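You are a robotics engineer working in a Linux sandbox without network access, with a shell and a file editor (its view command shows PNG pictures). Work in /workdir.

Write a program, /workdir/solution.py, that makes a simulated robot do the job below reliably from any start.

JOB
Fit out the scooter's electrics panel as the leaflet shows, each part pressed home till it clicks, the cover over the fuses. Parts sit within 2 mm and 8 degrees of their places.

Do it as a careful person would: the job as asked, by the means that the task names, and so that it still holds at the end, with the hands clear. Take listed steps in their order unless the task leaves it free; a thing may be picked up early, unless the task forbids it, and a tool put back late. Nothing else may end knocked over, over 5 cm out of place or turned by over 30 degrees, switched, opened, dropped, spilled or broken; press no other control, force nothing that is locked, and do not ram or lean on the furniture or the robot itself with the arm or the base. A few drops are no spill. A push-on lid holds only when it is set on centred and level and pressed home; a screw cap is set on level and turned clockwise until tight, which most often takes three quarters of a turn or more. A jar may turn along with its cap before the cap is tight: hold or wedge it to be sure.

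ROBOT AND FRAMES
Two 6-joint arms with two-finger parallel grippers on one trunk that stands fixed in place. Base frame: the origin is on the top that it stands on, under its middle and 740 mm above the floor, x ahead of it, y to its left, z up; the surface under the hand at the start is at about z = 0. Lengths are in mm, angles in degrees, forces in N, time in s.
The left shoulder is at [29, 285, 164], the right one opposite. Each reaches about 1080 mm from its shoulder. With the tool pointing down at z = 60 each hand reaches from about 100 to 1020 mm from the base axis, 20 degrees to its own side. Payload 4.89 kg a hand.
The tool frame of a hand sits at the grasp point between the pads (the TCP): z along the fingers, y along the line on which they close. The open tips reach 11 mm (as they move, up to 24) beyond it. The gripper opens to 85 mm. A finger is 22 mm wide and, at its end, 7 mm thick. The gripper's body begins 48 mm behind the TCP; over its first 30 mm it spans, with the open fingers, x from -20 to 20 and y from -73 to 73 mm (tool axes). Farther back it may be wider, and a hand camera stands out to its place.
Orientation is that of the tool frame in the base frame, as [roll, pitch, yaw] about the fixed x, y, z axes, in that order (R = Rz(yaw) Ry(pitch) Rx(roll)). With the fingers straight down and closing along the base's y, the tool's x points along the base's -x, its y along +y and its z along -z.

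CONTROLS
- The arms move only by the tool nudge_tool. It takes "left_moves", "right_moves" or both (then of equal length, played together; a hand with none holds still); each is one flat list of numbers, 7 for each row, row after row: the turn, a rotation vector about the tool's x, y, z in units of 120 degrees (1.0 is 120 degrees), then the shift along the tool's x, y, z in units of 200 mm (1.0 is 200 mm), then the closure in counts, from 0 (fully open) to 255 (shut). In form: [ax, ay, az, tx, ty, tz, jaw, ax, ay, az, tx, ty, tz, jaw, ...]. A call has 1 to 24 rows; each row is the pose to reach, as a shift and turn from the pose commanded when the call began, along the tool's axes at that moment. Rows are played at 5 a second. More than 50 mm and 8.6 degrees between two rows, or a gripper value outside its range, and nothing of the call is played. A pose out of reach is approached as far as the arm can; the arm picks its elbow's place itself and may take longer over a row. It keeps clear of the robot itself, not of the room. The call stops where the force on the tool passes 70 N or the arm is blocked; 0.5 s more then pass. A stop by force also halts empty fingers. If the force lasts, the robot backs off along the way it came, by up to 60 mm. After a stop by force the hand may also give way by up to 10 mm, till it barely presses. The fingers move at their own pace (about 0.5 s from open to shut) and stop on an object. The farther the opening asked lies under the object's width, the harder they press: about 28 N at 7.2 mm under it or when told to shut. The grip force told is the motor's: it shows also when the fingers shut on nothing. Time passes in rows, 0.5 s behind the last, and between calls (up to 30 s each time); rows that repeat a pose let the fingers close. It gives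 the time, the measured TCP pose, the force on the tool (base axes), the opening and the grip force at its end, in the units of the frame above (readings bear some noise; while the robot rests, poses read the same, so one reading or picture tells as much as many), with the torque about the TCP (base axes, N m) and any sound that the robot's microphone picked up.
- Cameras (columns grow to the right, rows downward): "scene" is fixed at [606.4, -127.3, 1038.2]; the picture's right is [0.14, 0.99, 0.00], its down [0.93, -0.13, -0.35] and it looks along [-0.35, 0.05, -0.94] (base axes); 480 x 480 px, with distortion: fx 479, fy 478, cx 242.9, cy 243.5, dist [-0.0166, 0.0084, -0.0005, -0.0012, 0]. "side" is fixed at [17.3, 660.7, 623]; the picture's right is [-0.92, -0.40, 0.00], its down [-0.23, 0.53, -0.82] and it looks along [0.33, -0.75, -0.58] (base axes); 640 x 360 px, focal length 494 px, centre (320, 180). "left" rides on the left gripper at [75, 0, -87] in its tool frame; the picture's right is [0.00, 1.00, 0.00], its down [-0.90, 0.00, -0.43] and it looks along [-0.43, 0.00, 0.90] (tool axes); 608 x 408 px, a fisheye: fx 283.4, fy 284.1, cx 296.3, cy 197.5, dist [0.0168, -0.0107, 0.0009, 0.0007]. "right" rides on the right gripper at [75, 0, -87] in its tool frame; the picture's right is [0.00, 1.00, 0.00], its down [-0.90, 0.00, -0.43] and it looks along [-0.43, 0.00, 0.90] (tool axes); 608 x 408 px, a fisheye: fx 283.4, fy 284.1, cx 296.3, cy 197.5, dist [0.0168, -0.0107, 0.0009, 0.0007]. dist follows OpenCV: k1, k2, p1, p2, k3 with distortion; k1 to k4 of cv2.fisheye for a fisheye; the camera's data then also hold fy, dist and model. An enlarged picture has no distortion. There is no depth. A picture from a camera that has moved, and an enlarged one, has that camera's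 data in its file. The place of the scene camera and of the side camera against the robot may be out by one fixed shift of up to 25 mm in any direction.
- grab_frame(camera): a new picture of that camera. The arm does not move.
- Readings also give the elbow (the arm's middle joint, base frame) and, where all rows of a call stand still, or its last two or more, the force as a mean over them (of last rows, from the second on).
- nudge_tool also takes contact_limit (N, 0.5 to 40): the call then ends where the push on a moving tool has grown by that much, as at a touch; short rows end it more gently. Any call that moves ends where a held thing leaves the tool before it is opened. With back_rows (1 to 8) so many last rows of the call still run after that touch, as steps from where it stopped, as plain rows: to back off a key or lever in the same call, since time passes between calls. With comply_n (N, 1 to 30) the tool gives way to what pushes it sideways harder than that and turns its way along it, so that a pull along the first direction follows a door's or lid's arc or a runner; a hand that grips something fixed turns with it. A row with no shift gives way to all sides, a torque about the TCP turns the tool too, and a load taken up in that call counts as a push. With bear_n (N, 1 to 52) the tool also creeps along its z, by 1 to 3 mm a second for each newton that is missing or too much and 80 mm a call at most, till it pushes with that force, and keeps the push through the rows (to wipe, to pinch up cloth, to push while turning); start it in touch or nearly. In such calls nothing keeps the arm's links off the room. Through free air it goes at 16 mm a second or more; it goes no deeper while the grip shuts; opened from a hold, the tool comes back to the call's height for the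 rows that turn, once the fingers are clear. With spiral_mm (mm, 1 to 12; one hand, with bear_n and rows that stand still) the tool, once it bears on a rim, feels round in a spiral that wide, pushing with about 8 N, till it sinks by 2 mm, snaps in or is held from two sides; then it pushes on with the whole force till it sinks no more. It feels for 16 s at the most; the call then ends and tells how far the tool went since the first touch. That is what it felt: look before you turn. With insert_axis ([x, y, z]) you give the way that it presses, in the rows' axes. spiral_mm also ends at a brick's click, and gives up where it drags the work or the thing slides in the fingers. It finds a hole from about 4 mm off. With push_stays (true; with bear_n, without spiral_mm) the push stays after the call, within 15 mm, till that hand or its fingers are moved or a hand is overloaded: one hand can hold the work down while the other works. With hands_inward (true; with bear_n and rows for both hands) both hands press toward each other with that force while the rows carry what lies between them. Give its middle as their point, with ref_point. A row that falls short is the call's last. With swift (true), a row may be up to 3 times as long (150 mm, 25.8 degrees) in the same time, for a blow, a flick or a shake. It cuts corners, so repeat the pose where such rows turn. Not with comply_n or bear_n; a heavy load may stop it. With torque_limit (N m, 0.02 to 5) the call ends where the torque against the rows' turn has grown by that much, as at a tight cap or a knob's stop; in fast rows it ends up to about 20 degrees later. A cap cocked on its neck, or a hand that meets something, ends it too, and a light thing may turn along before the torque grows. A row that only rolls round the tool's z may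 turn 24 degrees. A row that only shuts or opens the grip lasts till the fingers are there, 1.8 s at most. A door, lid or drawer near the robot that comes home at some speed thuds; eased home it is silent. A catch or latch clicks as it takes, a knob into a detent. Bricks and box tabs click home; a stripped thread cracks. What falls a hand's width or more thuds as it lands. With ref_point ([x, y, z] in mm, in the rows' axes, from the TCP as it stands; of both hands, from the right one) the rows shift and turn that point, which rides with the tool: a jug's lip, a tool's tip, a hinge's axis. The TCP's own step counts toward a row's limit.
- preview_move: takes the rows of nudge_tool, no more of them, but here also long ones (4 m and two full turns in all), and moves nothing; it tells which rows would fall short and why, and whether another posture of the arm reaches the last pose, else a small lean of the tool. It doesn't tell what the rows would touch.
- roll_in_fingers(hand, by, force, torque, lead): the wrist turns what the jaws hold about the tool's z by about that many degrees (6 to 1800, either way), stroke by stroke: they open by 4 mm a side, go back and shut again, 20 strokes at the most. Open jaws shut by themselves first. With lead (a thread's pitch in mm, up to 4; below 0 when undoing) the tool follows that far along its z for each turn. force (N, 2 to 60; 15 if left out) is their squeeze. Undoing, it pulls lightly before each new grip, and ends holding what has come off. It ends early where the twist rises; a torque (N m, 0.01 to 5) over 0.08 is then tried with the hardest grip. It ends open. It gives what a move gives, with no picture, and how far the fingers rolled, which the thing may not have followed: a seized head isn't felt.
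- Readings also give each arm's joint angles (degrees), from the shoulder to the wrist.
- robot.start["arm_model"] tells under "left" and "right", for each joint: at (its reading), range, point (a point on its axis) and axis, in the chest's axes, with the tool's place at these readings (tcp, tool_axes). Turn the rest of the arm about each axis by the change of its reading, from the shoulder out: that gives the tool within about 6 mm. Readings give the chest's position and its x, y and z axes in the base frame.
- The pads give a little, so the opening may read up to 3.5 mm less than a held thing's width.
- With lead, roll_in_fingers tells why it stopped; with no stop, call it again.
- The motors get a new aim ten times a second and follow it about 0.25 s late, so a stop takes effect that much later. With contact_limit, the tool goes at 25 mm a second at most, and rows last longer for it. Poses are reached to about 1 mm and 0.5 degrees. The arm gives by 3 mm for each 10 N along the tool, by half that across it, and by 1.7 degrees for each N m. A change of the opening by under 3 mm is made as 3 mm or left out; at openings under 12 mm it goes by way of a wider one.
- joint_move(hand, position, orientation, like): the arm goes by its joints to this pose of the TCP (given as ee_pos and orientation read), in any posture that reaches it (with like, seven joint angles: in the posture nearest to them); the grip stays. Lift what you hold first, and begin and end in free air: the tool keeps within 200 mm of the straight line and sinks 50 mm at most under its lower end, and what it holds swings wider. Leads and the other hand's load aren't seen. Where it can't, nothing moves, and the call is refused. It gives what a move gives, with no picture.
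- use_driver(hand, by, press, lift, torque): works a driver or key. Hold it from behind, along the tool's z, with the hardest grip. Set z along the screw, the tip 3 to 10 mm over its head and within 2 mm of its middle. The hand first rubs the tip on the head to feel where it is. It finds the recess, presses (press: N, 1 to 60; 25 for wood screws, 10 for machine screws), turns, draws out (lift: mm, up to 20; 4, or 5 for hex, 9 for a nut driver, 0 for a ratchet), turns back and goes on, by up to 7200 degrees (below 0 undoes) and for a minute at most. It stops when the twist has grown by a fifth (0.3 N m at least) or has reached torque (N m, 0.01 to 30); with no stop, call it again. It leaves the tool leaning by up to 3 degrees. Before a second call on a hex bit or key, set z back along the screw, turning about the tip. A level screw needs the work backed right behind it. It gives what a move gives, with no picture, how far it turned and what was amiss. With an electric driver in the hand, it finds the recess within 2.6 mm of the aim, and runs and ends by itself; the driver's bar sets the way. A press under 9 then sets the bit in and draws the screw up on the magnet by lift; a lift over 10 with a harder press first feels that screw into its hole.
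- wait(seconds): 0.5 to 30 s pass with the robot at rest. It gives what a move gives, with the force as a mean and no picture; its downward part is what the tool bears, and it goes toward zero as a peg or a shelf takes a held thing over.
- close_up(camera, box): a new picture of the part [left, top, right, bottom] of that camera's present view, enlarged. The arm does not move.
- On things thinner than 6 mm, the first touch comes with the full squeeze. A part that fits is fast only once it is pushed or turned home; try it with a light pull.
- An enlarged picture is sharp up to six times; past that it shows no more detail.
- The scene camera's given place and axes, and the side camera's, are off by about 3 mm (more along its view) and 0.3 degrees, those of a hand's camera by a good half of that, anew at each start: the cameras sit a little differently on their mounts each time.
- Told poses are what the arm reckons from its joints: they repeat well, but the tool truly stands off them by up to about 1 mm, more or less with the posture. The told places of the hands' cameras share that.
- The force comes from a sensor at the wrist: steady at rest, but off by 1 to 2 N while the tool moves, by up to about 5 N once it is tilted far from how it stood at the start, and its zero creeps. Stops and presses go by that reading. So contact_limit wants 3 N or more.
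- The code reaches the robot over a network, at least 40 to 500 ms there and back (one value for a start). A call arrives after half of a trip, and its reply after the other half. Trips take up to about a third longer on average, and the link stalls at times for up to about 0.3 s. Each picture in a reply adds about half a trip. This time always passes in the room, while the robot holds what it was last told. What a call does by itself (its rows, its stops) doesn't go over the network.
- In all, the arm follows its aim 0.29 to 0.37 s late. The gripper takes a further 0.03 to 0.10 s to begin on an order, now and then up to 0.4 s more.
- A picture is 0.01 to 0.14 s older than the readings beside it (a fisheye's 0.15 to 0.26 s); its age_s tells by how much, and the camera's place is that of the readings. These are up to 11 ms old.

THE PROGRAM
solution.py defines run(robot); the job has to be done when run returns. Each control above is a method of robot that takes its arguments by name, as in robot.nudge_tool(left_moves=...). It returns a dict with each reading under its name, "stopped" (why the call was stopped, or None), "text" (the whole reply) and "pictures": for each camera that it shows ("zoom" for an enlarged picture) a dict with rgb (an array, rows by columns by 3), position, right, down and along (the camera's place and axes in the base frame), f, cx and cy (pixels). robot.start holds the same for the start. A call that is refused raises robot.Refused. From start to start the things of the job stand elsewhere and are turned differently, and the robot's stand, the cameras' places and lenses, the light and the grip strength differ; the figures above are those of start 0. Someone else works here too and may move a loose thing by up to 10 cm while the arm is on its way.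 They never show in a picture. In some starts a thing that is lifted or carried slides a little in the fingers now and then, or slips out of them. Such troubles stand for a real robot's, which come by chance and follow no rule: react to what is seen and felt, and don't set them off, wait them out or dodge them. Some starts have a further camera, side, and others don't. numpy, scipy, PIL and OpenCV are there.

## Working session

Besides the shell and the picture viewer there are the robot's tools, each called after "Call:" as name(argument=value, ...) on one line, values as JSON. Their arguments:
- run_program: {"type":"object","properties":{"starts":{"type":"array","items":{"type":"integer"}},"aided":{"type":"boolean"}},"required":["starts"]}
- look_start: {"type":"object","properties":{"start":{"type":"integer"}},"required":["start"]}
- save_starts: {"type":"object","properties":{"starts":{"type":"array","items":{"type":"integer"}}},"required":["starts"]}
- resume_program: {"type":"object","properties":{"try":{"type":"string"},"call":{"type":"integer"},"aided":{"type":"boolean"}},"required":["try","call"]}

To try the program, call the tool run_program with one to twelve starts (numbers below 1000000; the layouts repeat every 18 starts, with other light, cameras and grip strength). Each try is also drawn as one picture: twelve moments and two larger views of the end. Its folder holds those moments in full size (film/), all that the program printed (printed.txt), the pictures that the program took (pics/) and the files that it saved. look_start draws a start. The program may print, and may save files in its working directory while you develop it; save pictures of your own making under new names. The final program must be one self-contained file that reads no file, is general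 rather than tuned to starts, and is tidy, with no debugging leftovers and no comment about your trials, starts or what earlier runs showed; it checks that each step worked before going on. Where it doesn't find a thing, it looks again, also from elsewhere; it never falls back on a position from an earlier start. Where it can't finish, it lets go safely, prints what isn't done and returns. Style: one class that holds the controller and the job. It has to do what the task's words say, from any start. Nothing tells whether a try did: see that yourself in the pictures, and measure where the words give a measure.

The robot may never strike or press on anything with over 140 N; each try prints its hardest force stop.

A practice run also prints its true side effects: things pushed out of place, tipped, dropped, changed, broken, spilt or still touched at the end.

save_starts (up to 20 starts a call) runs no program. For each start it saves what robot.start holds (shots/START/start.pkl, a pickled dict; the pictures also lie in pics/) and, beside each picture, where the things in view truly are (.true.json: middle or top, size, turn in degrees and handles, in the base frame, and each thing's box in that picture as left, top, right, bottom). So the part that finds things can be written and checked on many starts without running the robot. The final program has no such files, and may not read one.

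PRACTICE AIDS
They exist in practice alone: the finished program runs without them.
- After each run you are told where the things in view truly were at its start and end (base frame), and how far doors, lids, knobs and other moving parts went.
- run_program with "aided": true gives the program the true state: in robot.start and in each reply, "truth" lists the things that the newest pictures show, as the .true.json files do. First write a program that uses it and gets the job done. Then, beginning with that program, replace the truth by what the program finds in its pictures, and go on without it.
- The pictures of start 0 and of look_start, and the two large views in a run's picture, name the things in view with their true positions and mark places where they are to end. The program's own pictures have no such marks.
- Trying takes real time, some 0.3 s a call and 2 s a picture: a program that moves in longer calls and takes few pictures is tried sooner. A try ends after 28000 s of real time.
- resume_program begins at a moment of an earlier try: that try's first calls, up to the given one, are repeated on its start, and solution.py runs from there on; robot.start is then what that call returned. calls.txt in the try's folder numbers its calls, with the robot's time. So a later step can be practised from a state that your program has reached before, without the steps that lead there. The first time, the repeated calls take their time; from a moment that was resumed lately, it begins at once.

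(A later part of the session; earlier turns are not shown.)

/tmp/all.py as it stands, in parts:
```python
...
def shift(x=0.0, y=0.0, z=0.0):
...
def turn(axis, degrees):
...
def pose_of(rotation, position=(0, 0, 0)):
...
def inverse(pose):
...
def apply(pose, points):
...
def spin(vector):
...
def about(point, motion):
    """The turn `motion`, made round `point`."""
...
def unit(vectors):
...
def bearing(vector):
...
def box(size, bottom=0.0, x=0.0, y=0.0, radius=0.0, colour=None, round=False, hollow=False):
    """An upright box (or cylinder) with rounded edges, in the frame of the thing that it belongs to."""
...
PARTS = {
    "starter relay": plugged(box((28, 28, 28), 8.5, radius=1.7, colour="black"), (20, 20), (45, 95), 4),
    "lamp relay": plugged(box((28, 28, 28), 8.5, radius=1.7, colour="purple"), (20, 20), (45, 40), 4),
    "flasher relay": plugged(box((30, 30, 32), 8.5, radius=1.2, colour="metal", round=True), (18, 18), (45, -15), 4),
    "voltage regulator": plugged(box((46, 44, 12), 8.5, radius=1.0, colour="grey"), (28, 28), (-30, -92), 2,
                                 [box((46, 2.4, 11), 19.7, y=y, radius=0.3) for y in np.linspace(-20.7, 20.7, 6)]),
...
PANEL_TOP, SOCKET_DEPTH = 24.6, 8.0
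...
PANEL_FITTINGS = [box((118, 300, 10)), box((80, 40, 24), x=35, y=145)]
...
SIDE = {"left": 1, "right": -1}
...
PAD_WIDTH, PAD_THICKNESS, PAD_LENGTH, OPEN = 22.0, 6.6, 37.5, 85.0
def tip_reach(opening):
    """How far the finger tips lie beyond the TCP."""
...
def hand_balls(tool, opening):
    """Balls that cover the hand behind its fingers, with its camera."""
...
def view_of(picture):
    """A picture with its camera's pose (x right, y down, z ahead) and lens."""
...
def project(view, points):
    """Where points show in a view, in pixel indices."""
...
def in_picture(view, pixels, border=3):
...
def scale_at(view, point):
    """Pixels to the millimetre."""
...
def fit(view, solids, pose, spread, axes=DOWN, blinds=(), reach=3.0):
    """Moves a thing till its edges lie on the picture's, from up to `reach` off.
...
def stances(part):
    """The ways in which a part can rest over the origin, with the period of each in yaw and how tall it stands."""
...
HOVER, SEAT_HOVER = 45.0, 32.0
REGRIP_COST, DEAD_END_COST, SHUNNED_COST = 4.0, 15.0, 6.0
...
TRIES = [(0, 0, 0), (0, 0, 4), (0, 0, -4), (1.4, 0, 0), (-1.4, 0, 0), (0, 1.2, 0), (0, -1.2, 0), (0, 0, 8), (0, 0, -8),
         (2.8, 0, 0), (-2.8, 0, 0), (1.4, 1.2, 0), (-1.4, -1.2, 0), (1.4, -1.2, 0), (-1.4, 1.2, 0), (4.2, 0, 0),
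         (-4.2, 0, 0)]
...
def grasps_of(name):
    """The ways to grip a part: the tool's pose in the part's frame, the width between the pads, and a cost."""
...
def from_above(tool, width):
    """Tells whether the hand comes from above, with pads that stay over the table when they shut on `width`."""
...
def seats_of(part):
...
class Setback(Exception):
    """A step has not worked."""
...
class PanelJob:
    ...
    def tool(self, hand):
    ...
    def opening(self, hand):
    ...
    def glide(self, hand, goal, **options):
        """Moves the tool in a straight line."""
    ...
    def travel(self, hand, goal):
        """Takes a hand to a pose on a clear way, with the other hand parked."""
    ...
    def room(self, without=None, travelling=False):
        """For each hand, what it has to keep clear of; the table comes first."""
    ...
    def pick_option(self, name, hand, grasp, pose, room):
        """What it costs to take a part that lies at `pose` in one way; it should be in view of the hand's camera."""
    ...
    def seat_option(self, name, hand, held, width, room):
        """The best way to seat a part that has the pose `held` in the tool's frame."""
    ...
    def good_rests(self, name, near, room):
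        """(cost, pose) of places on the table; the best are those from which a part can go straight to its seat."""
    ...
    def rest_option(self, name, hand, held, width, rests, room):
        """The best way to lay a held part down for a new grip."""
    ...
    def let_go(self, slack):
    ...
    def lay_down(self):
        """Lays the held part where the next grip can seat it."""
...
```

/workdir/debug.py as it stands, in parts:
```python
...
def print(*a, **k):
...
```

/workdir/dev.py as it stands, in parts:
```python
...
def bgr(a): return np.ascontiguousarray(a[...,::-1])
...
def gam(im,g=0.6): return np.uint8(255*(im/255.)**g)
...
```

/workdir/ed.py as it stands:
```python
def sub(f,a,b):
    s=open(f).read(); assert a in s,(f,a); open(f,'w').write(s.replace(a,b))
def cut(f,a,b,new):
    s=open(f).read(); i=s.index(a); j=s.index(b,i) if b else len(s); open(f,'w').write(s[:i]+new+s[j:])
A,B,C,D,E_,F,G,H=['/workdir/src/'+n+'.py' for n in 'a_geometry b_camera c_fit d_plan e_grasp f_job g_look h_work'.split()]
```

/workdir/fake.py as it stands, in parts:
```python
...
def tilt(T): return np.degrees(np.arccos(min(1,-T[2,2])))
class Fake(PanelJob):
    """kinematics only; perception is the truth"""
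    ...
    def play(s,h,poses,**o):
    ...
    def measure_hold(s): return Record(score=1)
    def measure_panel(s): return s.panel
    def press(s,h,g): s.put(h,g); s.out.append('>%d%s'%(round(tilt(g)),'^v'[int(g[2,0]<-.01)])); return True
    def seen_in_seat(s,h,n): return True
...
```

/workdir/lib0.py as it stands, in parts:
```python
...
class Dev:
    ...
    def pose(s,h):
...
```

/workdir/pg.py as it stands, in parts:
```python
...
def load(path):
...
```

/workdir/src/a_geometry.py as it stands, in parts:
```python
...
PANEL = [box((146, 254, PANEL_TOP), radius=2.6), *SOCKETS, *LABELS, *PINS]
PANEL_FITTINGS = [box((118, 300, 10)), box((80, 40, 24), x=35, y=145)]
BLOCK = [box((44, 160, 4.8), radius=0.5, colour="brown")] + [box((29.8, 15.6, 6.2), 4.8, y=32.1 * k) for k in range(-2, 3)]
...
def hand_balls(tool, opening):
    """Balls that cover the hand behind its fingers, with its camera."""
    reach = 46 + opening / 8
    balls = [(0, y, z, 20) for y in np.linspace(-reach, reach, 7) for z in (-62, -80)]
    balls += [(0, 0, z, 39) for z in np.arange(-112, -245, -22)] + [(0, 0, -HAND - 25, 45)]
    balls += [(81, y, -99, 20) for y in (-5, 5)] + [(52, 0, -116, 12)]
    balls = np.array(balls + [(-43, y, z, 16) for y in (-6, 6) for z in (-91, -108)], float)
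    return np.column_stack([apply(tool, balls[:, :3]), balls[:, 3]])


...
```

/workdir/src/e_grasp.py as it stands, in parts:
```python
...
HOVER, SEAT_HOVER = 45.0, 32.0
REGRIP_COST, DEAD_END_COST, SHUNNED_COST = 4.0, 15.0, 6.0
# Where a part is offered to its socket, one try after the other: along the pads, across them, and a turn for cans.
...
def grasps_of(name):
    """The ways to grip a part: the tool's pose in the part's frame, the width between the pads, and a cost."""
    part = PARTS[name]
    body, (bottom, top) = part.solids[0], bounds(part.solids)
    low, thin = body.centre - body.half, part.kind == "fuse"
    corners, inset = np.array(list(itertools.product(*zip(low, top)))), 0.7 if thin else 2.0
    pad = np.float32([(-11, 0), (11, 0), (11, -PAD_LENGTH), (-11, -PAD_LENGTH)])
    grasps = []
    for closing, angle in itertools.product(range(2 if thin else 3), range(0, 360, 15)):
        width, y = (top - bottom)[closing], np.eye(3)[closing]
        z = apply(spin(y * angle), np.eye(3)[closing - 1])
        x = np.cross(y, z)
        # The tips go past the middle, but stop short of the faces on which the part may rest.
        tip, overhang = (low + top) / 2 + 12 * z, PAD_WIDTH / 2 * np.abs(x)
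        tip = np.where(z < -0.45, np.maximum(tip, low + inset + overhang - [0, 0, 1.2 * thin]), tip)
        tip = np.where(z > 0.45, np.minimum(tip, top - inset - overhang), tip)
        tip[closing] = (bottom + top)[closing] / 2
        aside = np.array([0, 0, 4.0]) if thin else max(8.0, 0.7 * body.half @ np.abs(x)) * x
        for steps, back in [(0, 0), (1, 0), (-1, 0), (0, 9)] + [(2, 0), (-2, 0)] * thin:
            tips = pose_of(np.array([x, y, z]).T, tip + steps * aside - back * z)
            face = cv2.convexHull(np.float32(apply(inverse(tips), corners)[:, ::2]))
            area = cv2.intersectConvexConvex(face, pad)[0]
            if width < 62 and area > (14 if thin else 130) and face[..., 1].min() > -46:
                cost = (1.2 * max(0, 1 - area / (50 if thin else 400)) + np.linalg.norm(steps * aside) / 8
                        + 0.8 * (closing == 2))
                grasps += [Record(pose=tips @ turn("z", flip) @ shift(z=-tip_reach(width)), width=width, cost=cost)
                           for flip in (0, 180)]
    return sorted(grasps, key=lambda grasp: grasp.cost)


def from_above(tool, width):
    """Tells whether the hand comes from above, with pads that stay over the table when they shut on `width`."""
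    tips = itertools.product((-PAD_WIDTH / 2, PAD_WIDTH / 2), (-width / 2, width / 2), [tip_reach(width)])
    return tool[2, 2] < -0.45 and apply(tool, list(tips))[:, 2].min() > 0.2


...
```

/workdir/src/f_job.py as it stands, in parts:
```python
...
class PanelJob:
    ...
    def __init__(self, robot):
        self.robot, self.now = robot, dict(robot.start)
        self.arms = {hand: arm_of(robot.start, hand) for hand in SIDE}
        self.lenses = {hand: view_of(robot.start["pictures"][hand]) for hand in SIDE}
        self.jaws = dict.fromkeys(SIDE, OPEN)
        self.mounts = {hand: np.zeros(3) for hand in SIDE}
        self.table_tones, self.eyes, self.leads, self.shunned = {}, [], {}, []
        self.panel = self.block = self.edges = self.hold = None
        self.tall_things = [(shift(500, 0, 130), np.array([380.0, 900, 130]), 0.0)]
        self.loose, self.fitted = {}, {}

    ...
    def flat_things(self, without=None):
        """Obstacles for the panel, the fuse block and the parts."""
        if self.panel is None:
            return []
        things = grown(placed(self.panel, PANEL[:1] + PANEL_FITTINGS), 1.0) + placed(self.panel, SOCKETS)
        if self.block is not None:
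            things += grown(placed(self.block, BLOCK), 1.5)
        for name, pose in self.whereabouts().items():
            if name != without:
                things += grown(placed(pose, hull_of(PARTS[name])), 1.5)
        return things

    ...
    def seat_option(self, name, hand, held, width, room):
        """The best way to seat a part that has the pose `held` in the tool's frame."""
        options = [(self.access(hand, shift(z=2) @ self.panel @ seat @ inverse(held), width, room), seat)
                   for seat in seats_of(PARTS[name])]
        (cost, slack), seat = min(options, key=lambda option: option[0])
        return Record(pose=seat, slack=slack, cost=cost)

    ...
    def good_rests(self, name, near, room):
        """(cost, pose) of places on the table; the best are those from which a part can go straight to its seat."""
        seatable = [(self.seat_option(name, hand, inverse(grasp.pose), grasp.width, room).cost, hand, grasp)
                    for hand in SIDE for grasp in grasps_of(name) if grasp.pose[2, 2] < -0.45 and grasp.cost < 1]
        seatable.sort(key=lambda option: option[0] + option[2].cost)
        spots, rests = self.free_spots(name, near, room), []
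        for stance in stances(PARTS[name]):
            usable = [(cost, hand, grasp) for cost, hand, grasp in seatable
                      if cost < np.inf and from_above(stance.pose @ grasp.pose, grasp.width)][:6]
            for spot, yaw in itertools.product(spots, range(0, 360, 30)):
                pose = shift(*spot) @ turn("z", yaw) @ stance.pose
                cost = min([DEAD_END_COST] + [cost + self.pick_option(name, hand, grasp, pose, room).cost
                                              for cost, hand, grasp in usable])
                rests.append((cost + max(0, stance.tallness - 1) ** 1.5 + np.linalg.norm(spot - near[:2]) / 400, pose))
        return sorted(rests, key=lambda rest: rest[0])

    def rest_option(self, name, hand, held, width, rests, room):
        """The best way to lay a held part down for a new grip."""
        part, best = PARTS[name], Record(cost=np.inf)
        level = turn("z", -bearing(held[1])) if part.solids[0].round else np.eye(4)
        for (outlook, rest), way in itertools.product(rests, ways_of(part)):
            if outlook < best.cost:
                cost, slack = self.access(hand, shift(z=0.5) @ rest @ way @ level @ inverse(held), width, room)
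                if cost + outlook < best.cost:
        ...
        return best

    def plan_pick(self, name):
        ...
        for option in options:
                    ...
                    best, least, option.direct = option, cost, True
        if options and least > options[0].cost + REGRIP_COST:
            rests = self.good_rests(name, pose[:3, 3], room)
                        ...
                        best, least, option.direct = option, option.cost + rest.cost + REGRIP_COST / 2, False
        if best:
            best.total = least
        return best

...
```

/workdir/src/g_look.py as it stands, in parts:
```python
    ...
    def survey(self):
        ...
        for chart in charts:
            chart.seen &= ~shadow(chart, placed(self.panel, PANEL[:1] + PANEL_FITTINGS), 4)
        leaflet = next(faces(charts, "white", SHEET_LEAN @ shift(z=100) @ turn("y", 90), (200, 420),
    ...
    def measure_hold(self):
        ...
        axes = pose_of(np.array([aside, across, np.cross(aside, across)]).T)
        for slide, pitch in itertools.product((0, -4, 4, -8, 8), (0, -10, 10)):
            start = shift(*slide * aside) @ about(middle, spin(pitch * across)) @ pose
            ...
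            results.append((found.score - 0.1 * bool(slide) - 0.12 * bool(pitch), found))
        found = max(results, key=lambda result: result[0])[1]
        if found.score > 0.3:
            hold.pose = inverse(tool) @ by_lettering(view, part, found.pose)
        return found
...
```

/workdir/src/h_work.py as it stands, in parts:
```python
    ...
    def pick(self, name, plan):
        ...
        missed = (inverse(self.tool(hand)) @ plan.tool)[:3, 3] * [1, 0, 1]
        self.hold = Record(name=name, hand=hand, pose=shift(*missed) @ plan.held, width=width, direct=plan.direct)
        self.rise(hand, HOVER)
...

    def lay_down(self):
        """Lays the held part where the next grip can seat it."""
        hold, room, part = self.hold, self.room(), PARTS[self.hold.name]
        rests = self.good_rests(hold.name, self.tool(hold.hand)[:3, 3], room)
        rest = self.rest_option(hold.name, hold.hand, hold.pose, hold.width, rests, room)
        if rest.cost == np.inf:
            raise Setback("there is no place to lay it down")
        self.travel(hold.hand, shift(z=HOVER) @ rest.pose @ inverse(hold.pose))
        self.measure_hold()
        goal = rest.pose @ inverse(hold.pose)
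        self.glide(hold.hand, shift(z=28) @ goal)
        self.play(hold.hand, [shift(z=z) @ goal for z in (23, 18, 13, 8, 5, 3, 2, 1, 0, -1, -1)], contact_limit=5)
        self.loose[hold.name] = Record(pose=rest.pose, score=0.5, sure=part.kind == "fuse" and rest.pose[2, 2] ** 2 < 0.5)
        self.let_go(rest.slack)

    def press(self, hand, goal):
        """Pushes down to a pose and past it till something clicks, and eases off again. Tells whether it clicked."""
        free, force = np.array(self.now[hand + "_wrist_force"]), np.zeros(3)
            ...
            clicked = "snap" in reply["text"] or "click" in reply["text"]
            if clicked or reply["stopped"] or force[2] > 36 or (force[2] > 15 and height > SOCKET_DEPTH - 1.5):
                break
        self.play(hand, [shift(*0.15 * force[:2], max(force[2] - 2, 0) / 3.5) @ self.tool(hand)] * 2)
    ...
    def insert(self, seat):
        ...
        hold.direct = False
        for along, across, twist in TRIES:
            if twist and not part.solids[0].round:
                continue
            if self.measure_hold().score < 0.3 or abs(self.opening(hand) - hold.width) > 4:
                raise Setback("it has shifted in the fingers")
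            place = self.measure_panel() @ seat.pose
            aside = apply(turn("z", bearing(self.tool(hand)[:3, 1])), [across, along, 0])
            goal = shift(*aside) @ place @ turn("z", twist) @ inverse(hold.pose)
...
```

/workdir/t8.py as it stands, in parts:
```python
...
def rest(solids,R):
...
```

View /workdir/v/m.png

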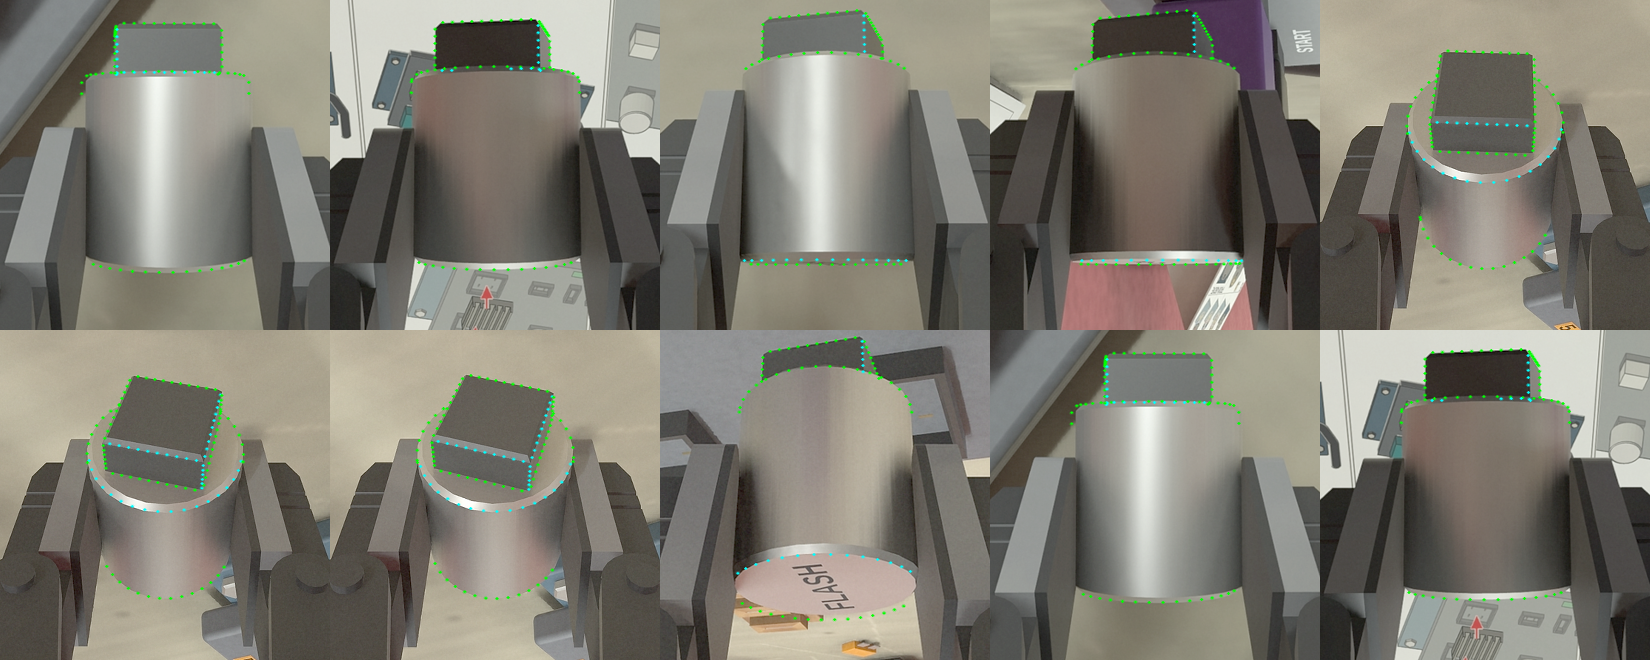

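```bash
cd /workdir; export OMP_NUM_THREADS=1; python3 - <<'E'
from ed import *
# the panel as an obstacle
sub(A,"PANEL_FITTINGS = [box((118, 300, 10)), box((80, 40, 24), x=35, y=145)]","PANEL_BULK = [box((157, 265, PANEL_TOP)), box((124, 306, 10)), box((80, 40, 24), x=35, y=145)]")
sub(F,"PANEL[:1] + PANEL_FITTINGS","PANEL_BULK"); sub(G,"PANEL[:1] + PANEL_FITTINGS), 4)","PANEL_BULK), 2)")
# grasps
cut(E_,"    for closing, angle in itertools.product","    return sorted(grasps",'''    angles = [*range(0, 360, 15), *(20, 70, 110, 160, 200, 250, 290, 340) * thin]
    for closing, angle in itertools.product(range(2 if thin else 3), angles):
        width, y = (top - bottom)[closing], np.eye(3)[closing]
        z = apply(spin(y * angle), np.eye(3)[closing - 1])
        x = np.cross(y, z)
        # The tips go past the middle, but stop short of the faces on which the part may rest.
        tip, overhang = (low + top) / 2 + 12 * z, PAD_WIDTH / 2 * np.abs(x)
        tip = np.where(z < -0.3, np.maximum(tip, low + inset + overhang - [0, 0, 1.2 * thin]), tip)
        tip = np.where(z > 0.3, np.minimum(tip, top - inset - overhang), tip)
        tip[closing] = (bottom + top)[closing] / 2
        if thin:
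            offsets = [(np.array([0, 0, up]), abs(up) / 20) for up in (0, 1.2, 3.2, -4, 8, -8)]
        else:
            offsets = [(side * max(8.0, 0.7 * body.half @ np.abs(x)) * x, 1.2 * abs(side)) for side in (0, 1, -1)]
        for offset, extra in offsets + [(-9 * z, 0)]:
            tips = pose_of(np.array([x, y, z]).T, tip + offset)
            face = cv2.convexHull(np.float32(apply(inverse(tips), corners)[:, ::2]))
            area = cv2.intersectConvexConvex(face, pad)[0]
            if width < 62 and area > (12 if thin else 130) and face[..., 1].min() > -46:
                cost = 1.2 * max(0, 1 - area / (40 if thin else 400)) + extra + 0.8 * (closing == 2)
                grasps += [Record(pose=tips @ turn("z", flip) @ shift(z=-tip_reach(width)), width=width, cost=cost)
                           for flip in (0, 180)]
''')
sub(E_,"return tool[2, 2] < -0.45 and","return tool[2, 2] < -0.33 and")
sub(F,"shift(z=2) @ self.panel @ seat @ inverse(held)","shift(z=0.4) @ self.panel @ seat @ inverse(held)")
sub(F,"grasp.pose[2, 2] < -0.45 and grasp.cost < 1]","grasp.pose[2, 2] < -0.45 and grasp.cost < 1.15]")
E
cat > t34.py <<'E'
from fake import *
J=Fake(10); J.loose={}
for n in list(PARTS)[:7]: J.fitted[n]=seats_of(PARTS[n])[0]
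n='yellow fuse'; room=J.room(); lie=shift(400,-250)@stances(PARTS[n])[2].pose
print(len(grasps_of(n)))
for g in grasps_of(n):
    if g.width>10 and g.pose[2,2]<-.45 and g.pose[0,1]>0 and from_above(lie@g.pose,g.width):
        c=apply(g.pose,[(x,0,tip_reach(19.1)) for x in (-11,11)]); c=c[c[:,2].argmax()]
        print(round(tilt(g.pose)),c[1:],'cost %.2f'%g.cost,[round(J.seat_option(n,h,inverse(g.pose@turn('z',f)),g.width,room).cost,2) for h in SIDE for f in (0,180)],
          round(min(J.pick_option(n,'right',Record(pose=g.pose@turn('z',f),width=g.width,cost=0),shift(400,-250)@turn('z',y)@stances(PARTS[n])[2].pose,room).cost for f in (0,180) for y in range(0,360,30)),2))
E
python3 t34.py
```

```text
656
20 [-1.9  13.52] cost 0.48 [inf, inf, inf, inf] inf
20 [-1.9   9.52] cost 0.49 [inf, inf, inf, inf] inf
20 [-1.9  14.72] cost 0.63 [inf, inf, inf, inf] inf
30 [-1.9 13. ] cost 0.71 [inf, inf, inf, inf] 0.7
30 [-1.9 17. ] cost 0.74 [inf, inf, inf, inf] 0.7
45 [-1.9  17.56] cost 0.89 [inf, inf, inf, inf] 0.39
20 [-1.9   5.52] cost 0.89 [inf, inf, inf, inf] inf
30 [-1.9  9. ] cost 0.90 [inf, inf, inf, inf] 0.7
60 [-1.9  17.05] cost 0.90 [inf, inf, inf, inf] 0.17
20 [-1.9  16.72] cost 0.92 [np.float64(0.44), np.float64(0.44), np.float64(0.44), np.float64(0.44)] inf
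45 [-1.9  13.56] cost 0.99 [inf, inf, inf, inf] 0.39
```

```bash
cd /workdir; cat > t35.py <<'E'
from dev import *
ims=[]
for k in range(18):
    st=pickle.load(open('shots/%d/start.pkl'%k,'rb'))
    for cam in ('side',):
        if cam not in st['pictures']: continue
        v=view_of(st['pictures'][cam])
        for h in SIDE:
            T=pose_of(Rotation.from_euler('xyz',st[h+'_orientation'],degrees=True).as_matrix(),st[h+'_ee_pos']); c=apply(T,(0,0,-80)); p=project(v,c)
            if in_picture(v,p,40):
                s=scale_at(v,c); kk=400/(260*s); M=np.array([[kk,0,200-kk*p[0]],[0,kk,200-kk*p[1]]]); im=gam(cv2.warpAffine(bgr(v.rgb),M,(400,400),flags=cv2.INTER_CUBIC),.5)
                for b in hand_balls(T,85)[-4:]: cv2.circle(im,tuple((project(v,b[:3])*kk+M[:,2]).astype(int)),int(b[3]*s*kk),(0,255,0),1)
                ims.append(im); print(k,h,unit(apply(inverse(T),v.pose[:3,3])))
cv2.imwrite('v/m.png',np.vstack([np.hstack((ims*8)[i:i+4]) for i in (0,4)]))
E
python3 t35.py
```

```text
0 left [ 0.65  0.61 -0.45]
1 left [-0.23 -0.74 -0.63]
1 right [-0.36 -0.14 -0.92]
2 right [ 0.69 -0.16 -0.7 ]
3 left [ 0.31  0.77 -0.55]
5 left [ 0.   -0.57 -0.82]
5 right [-0.26 -0.09 -0.96]
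7 left [ 0.29  0.75 -0.59]
7 right [ 0.27  0.84 -0.47]
10 left [-0.02 -0.65 -0.76]
12 left [ 0.54  0.65 -0.54]
13 left [ 0.52 -0.16 -0.84]
14 left [ 0.23  0.66 -0.71]
14 right [ 0.18  0.79 -0.59]
15 left [-0.14 -0.71 -0.69]
15 right [-0.3  -0.28 -0.91]
16 right [ 0.54 -0.   -0.84]
```

View /workdir/v/m.png

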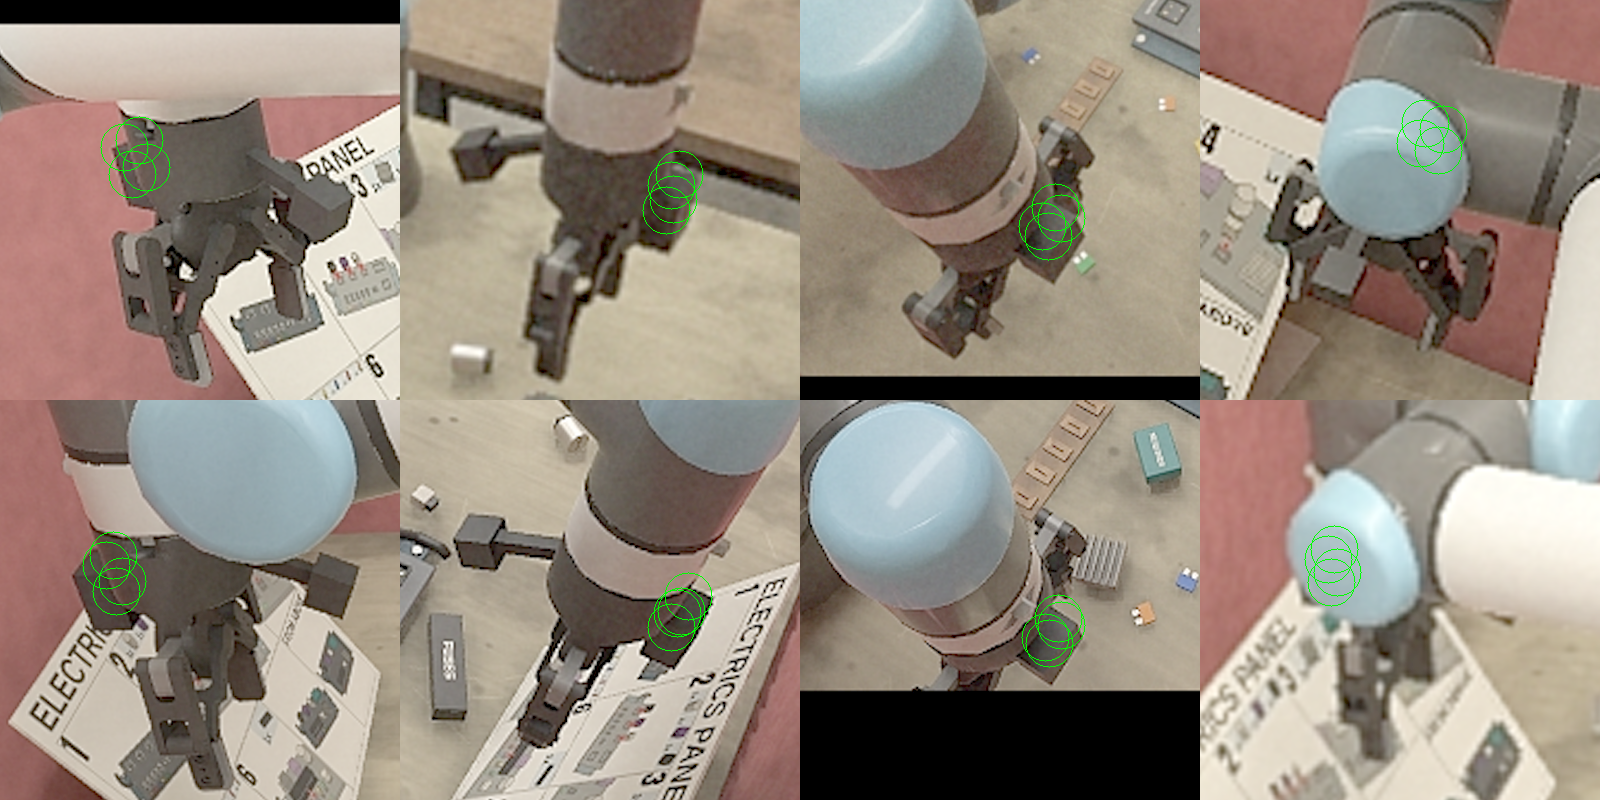

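```bash
cd /workdir; export OMP_NUM_THREADS=1; python3 - <<'E'
from ed import *
sub(E_,'''    angles = [*range(0, 360, 15), *(20, 70, 110, 160, 200, 250, 290, 340) * thin]
    for closing, angle in itertools.product(range(2 if thin else 3), angles):''','''    for closing, angle in itertools.product(range(2 if thin else 3), range(0, 360, 15)):''')
sub(E_,"z < -0.3, np.maximum(tip, low + inset + overhang - [0, 0, 1.2 * thin])","z < -0.45, np.maximum(tip, low + inset + overhang - [0, 0, 0.2 * thin])")
sub(E_,"z > 0.3,","z > 0.45,")
sub(E_,"abs(up) / 20) for up in (0, 1.2, 3.2, -4, 8, -8)]","abs(up) / 16) for up in (0, 4, -4, 8, -8)]")
sub(E_,"area > (12 if thin","area > (11.5 if thin")
sub(E_,"tool[2, 2] < -0.33","tool[2, 2] < -0.45")
sub(F,"shift(z=0.4) @ self.panel","shift(z=0.6) @ self.panel")
sub(A,"[(-43, y, z, 16) for y in (-6, 6) for z in (-91, -108)]","[(-44, y, z, 16) for y in (-6, 6) for z in (-87, -108)]")
# the can's roll in the fingers
cut(G,"        for slide, pitch in itertools.product((0, -4","        found = max(results",'''        starts = [(slide, pitch, 0) for slide in (0, -4, 4, -8, 8, -12, -16) for pitch in (0, -10, 10)]
        for slide, pitch, roll in starts + [(0, 0, roll) for roll in (-15, -10, -5, 5, 10, 15)] * part.solids[0].round:
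            start = shift(*slide * aside) @ about(middle, spin(pitch * across)) @ pose @ turn("z", roll)
            found = fit(view, part.solids, start, [2, 1, 0.25, 0.3, 1.5, 0.3], axes)
            if part.solids[0].round:
                found = fit(view, part.solids, found.pose, [0, 0, 0, 0, 0, 5], found.pose, reach=1.5)
            results.append((found.score - 0.1 * bool(slide) - 0.012 * abs(pitch) - 0.008 * abs(roll), found))
''')
sub(G,"        if found.score > 0.3:\n            hold.pose","        if found.score > 0.45:\n            hold.pose")
# cans gripped end to end
sub(F,'''        level = turn("z", -bearing(held[1])) if part.solids[0].round else np.eye(4)
''','''        level = turn("z", -bearing(held[int(abs(held[1, 2]) < 0.7)]) * part.solids[0].round)
''')
sub(F,"self.table_tones, self.eyes, self.leads, self.shunned = {}, [], {}, []","self.table_tones, self.eyes, self.leads, self.shunned, self.regripped = {}, [], {}, [], []")
cut(F,"        if options and least > options[0].cost + REGRIP_COST:","        if best:",'''        regrip = REGRIP_COST * (1 + self.regripped.count(name))
        if options and least > options[0].cost + regrip + 2:
            rests = self.good_rests(name, pose[:3, 3], room)
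            for option in options[:30]:
                if rests and option.cost + rests[0][0] + regrip < least:
                    rest = self.rest_option(name, option.hand, option.held, option.grasp.width, rests, room)
                    if option.cost + rest.cost + regrip < least:
                        best, least, option.direct = option, option.cost + rest.cost + regrip, False
''')
sub(E_,"REGRIP_COST, DEAD_END_COST, SHUNNED_COST = 4.0","REGRIP_COST, DEAD_END_COST, SHUNNED_COST = 2.0")
sub(H,"width=width, direct=plan.direct)","width=width, direct=plan.direct,\n                           origin=Record(pose=plan.tool @ plan.held, slack=plan.slack))")
cut(H,"    def lay_down(self):","    def press(",'''    def lay_down(self):
        """Lays the held part where the next grip can seat it, or else where it was."""
        hold, room, part = self.hold, self.room(), PARTS[self.hold.name]
        rests = self.good_rests(hold.name, self.tool(hold.hand)[:3, 3], room)
        rest = self.rest_option(hold.name, hold.hand, hold.pose, hold.width, rests, room)
        rest = rest if rest.cost < np.inf else hold.origin
        self.travel(hold.hand, shift(z=HOVER) @ rest.pose @ inverse(hold.pose))
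        sure = self.measure_hold().score > 0.6 and part.kind == "fuse" and abs(rest.pose[2, 2]) < 0.5
        goal = rest.pose @ inverse(hold.pose)
        self.glide(hold.hand, shift(z=28) @ goal)
        self.play(hold.hand, [shift(z=z) @ goal for z in (23, 18, 13, 8, 5, *np.arange(3, -16, -1.2))], contact_limit=5)
        self.loose[hold.name] = Record(pose=rest.pose, score=0.5, sure=sure)
        self.regripped.append(hold.name)
        self.shunned.append((hold.hand, goal))
        self.let_go(rest.slack)

''')
sub(H,'''            if clicked or reply["stopped"] or force[2] > 36 or (force[2] > 15 and height > SOCKET_DEPTH - 1.5):
''','''            if clicked or reply["stopped"] or height < -3 or force[2] > np.interp(height, (3.5, 6.5), (36, 13)):
''')
cut(H,"        for along, across, twist in TRIES:","            place = ",'''        for along, across, twist in TRIES:
            if twist and not part.solids[0].round:
                continue
            doubtful = self.measure_hold().score < 0.45 and any((along, across, twist))
            if doubtful or abs(self.opening(hand) - hold.width) > 4:
                raise Setback("it has shifted in the fingers")
''')
E
python3 t34.py; (timeout 560 python3 fake.py 0 1 2 3 4 5 6 7 8 > o1.txt 2>&1 &  timeout 560 python3 fake.py 9 10 11 12 13 14 15 16 17 > o2.txt 2>&1; wait); cut -c1-330 o1.txt o2.txt
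```

```text
432
30 [-1.9 14. ] cost 0.79 [inf, inf, inf, inf] 0.78
30 [-1.9 18. ] cost 0.84 [np.float64(0.93), np.float64(0.93), np.float64(0.93), np.float64(0.93)] 0.78
30 [-1.9 10. ] cost 1.00 [inf, inf, inf, inf] 0.78
45 [-1.9  18.56] cost 1.03 [inf, inf, inf, inf] 0.39
60 [-1.9  18.05] cost 1.03 [inf, inf, inf, inf] 0.17
45 [-1.9  14.56] cost 1.09 [inf, inf, inf, inf] 0.39
0 32s sim445 |sta l30^>60v|lam r30v>60^|fla l45v>45^|vol r0^>0^|ign r0^>0^|dio r30^>60v|gre r45^>45v|yel r*30v r60^>30v|blu r*15v r60^>30v|red r60^>30v|ora r*0^ r60^>30v|cov l0^>0^
1 31s sim431 |sta l45^>45v|lam r30^>60v|fla r30v>60^|vol r0^>0^|ign r0^>0^|dio r30^>60v|gre r45^>45v|yel r*0^ r60^>30v|blu r*45^ r60^>30v|red r*0^ r60^>30v|ora r45v>45^|cov l0^>0^
2 42s sim491 |sta l30v>60^|lam l45^>45v|fla l62^>30v|vol r0^>0^|ign l0^>0^|dio l30^>60v|gre l*15v r60^>30v|yel r*0^ l60^>30v|blu l*0^ r60^>30v|red r*0^ r60^>30v|ora r60^>30v|cov l0^>0^
3 73s sim611 |sta l*15v l45^>45v|lam l*15^ l45v>45^|fla l*45^ l45^>45v|vol r0^>0^|ign r0^>0^|dio l*30v l30^>60v|gre l*0^ r60^>30v|yel r60^>30v|blu DRAG l*15v r60^>30v|red l*0^ r60^>30v|ora l*15v r60^>30v|cov l0^>0^
4 53s sim528 |sta l30^>60v|lam l45^>45v|fla l45^>45v|vol r0^>0^|ign r0^>0^|dio l*0^ l60^>30v|gre r*45^ r60^>30v|yel r*0^ r60^>30v|blu r*0^ r60^>30v|red r*0^ r60^>30v|ora l*15^ r60^>30v|cov l0^>0^
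5 60s sim573 |sta l*0^ r45^>45v|lam l*30v l45^>45v|fla l45^>45v|vol r0^>0^|ign r0^>0^|dio l*0^ l60^>30v|gre l*0^ l60^>30v|yel r*45^ r60^>30v|blu r*0^ r60^>30v|red l*15^ r60^>30v|ora r45^>45v|cov l0^>0^
6 54s sim514 |sta l45v>45^|lam l45^>45v|fla l*0^ l45^>45v|vol r0^>0^|ign r0^>0^|dio l30^>60v|gre r*30^ r60^>30v|yel r*0^ r60^>30v|blu r*0^ r60^>30v|red l*0^ r60^>30v|ora r*0^ r60^>30v|cov l0^>0^
7 41s sim460 |sta l45^>45v|lam l30v>60^|fla l*1v l45^>45v|vol r0^>0^|ign r0^>0^|dio l*15v l60^>30v|gre r60^>30v|yel r60^>30v|blu r60^>30v|red r*0^ r60^>30v|ora r*0^ r60^>30v|cov l0^>0^
8 75s sim620 |sta l*15^ l45^>45v|lam l*0^ l45^>45v|fla l*14v l45^>45v|vol r0^>0^|ign r0^>0^|dio l30v>60^|gre l*45v r*45^ r60^>30v|yel r*0^ r60^>30v|blu r*0^ r60^>30v|red r*0^ r60^>30v|ora r*0^ r60^>30v|cov l0^>0^
9 46s sim532 |sta r*0^ l45^>45v|lam l*15^ l45^>45v|fla r*60^ l60^>30v|vol l0^>0^|ign r0^>0^|dio l*0^ r60^>30v|gre r*15v r60^>30v|yel r60^>30v|blu r60^>30v|red r60^>30v|ora r60^>30v|cov l0^>0^
10 46s sim467 |sta l30v>60^|lam l30v>60^|fla r30v>60^|vol r0^>0^|ign r0^>0^|dio l*30v l60^>30v|gre l45^>45v|yel r*15^ r60^>30v|blu r*0^ r60^>30v|red r*0^ r60^>30v|ora r*30v r60^>30v|cov l0^>0^
11 51s sim540 |sta l45^>45v|lam l*15v l45^>45v|fla l*15v l60^>30v|vol r15^>15^|ign l15^>15^|dio l*30^ r60^>30v|gre r60^>30v|yel r*0^ r60^>30v|blu r60^>30v|red l*0^ r60^>30v|ora r*15v r60^>30v|cov l0^>0^
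12 29s sim411 |sta l45^>45v|lam l45^>45v|fla r30v>60^|vol r0^>0^|ign r0^>0^|dio l60^>30v|gre r45^>45v|yel l60^>30v|blu l*0^ l60^>30v|red l*0^ l60^>30v|ora r45^>45v|cov l0^>0^
13 38s sim436 |sta l45v>45^|lam l*30^ l45^>45v|fla l30^>60v|vol r15v>15v|ign r0^>0^|dio l30^>60v|gre r60^>30v|yel r*30v r60^>30v|blu r60^>30v|red r*0^ r60^>30v|ora r*15v r60^>30v|cov l0^>0^
14 44s sim484 |sta r30v>60^|lam l*30^ l45^>45v|fla l*0^ l45^>45v|vol r0^>0^|ign r30v>30v|dio l*30^ l60^>30v|gre r60^>30v|yel l60^>30v|blu r*0^ r60^>30v|red r*0^ r60^>30v|ora r45v>45^|cov l0^>0^
15 50s sim460 |sta l60^>30v|lam l45^>45v|fla l45^>45v|vol r0^>0^|ign r0^>0^|dio r30^>60v|gre r*0^ r60^>30v|yel r*0^ r60^>30v|blu r*0^ r60^>30v|red r*0^ r60^>30v|ora r*45^ r60^>30v|cov l0^>0^
16 47s sim479 |sta l30^>60v|lam l45^>45v|fla l45^>45v|vol l0^>0^|ign l15^>15^|dio l*0^ l60^>30v|gre r*0^ r60^>30v|yel r60^>30v|blu r*0^ r60^>30v|red r*0^ r60^>30v|ora r*0^ r60^>30v|cov l15^>15^
17 46s sim490 |sta r30v>60^|lam l30v>60^|fla l*0^ l45^>45v|vol r30v>30v|ign r0^>0^|dio l60^>30v|gre DRAG r60^>30v|yel r*0^ r60^>30v|blu r*0^ r60^>30v|red r*0^ r60^>30v|ora r60^>30v|cov l30v>30v
```

```bash
cd /workdir && wc -l src/*.py debug.py && cat build.sh && ls runs | tail -20
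```

```text
  321 src/a_geometry.py
   41 src/b_camera.py
  178 src/c_fit.py
  228 src/d_plan.py
  127 src/e_grasp.py
  299 src/f_job.py
  240 src/g_look.py
  184 src/h_work.py
  109 debug.py
 1727 total
#!/bin/bash
cd /workdir; cat src/[a-h]_*.py > solution.py; [ "$1" = final ] || cat debug.py >> solution.py; python -m py_compile solution.py && wc -l solution.py
007_start9
008_start2
008_start20
008_start38
008_start56
009_start0
009_start1
009_start2
009_start4
010_start1
011_start2
012_start1
013_start2
014_start2
015_start100
015_start101
015_start102
015_start103
015_start104
015_start107
```

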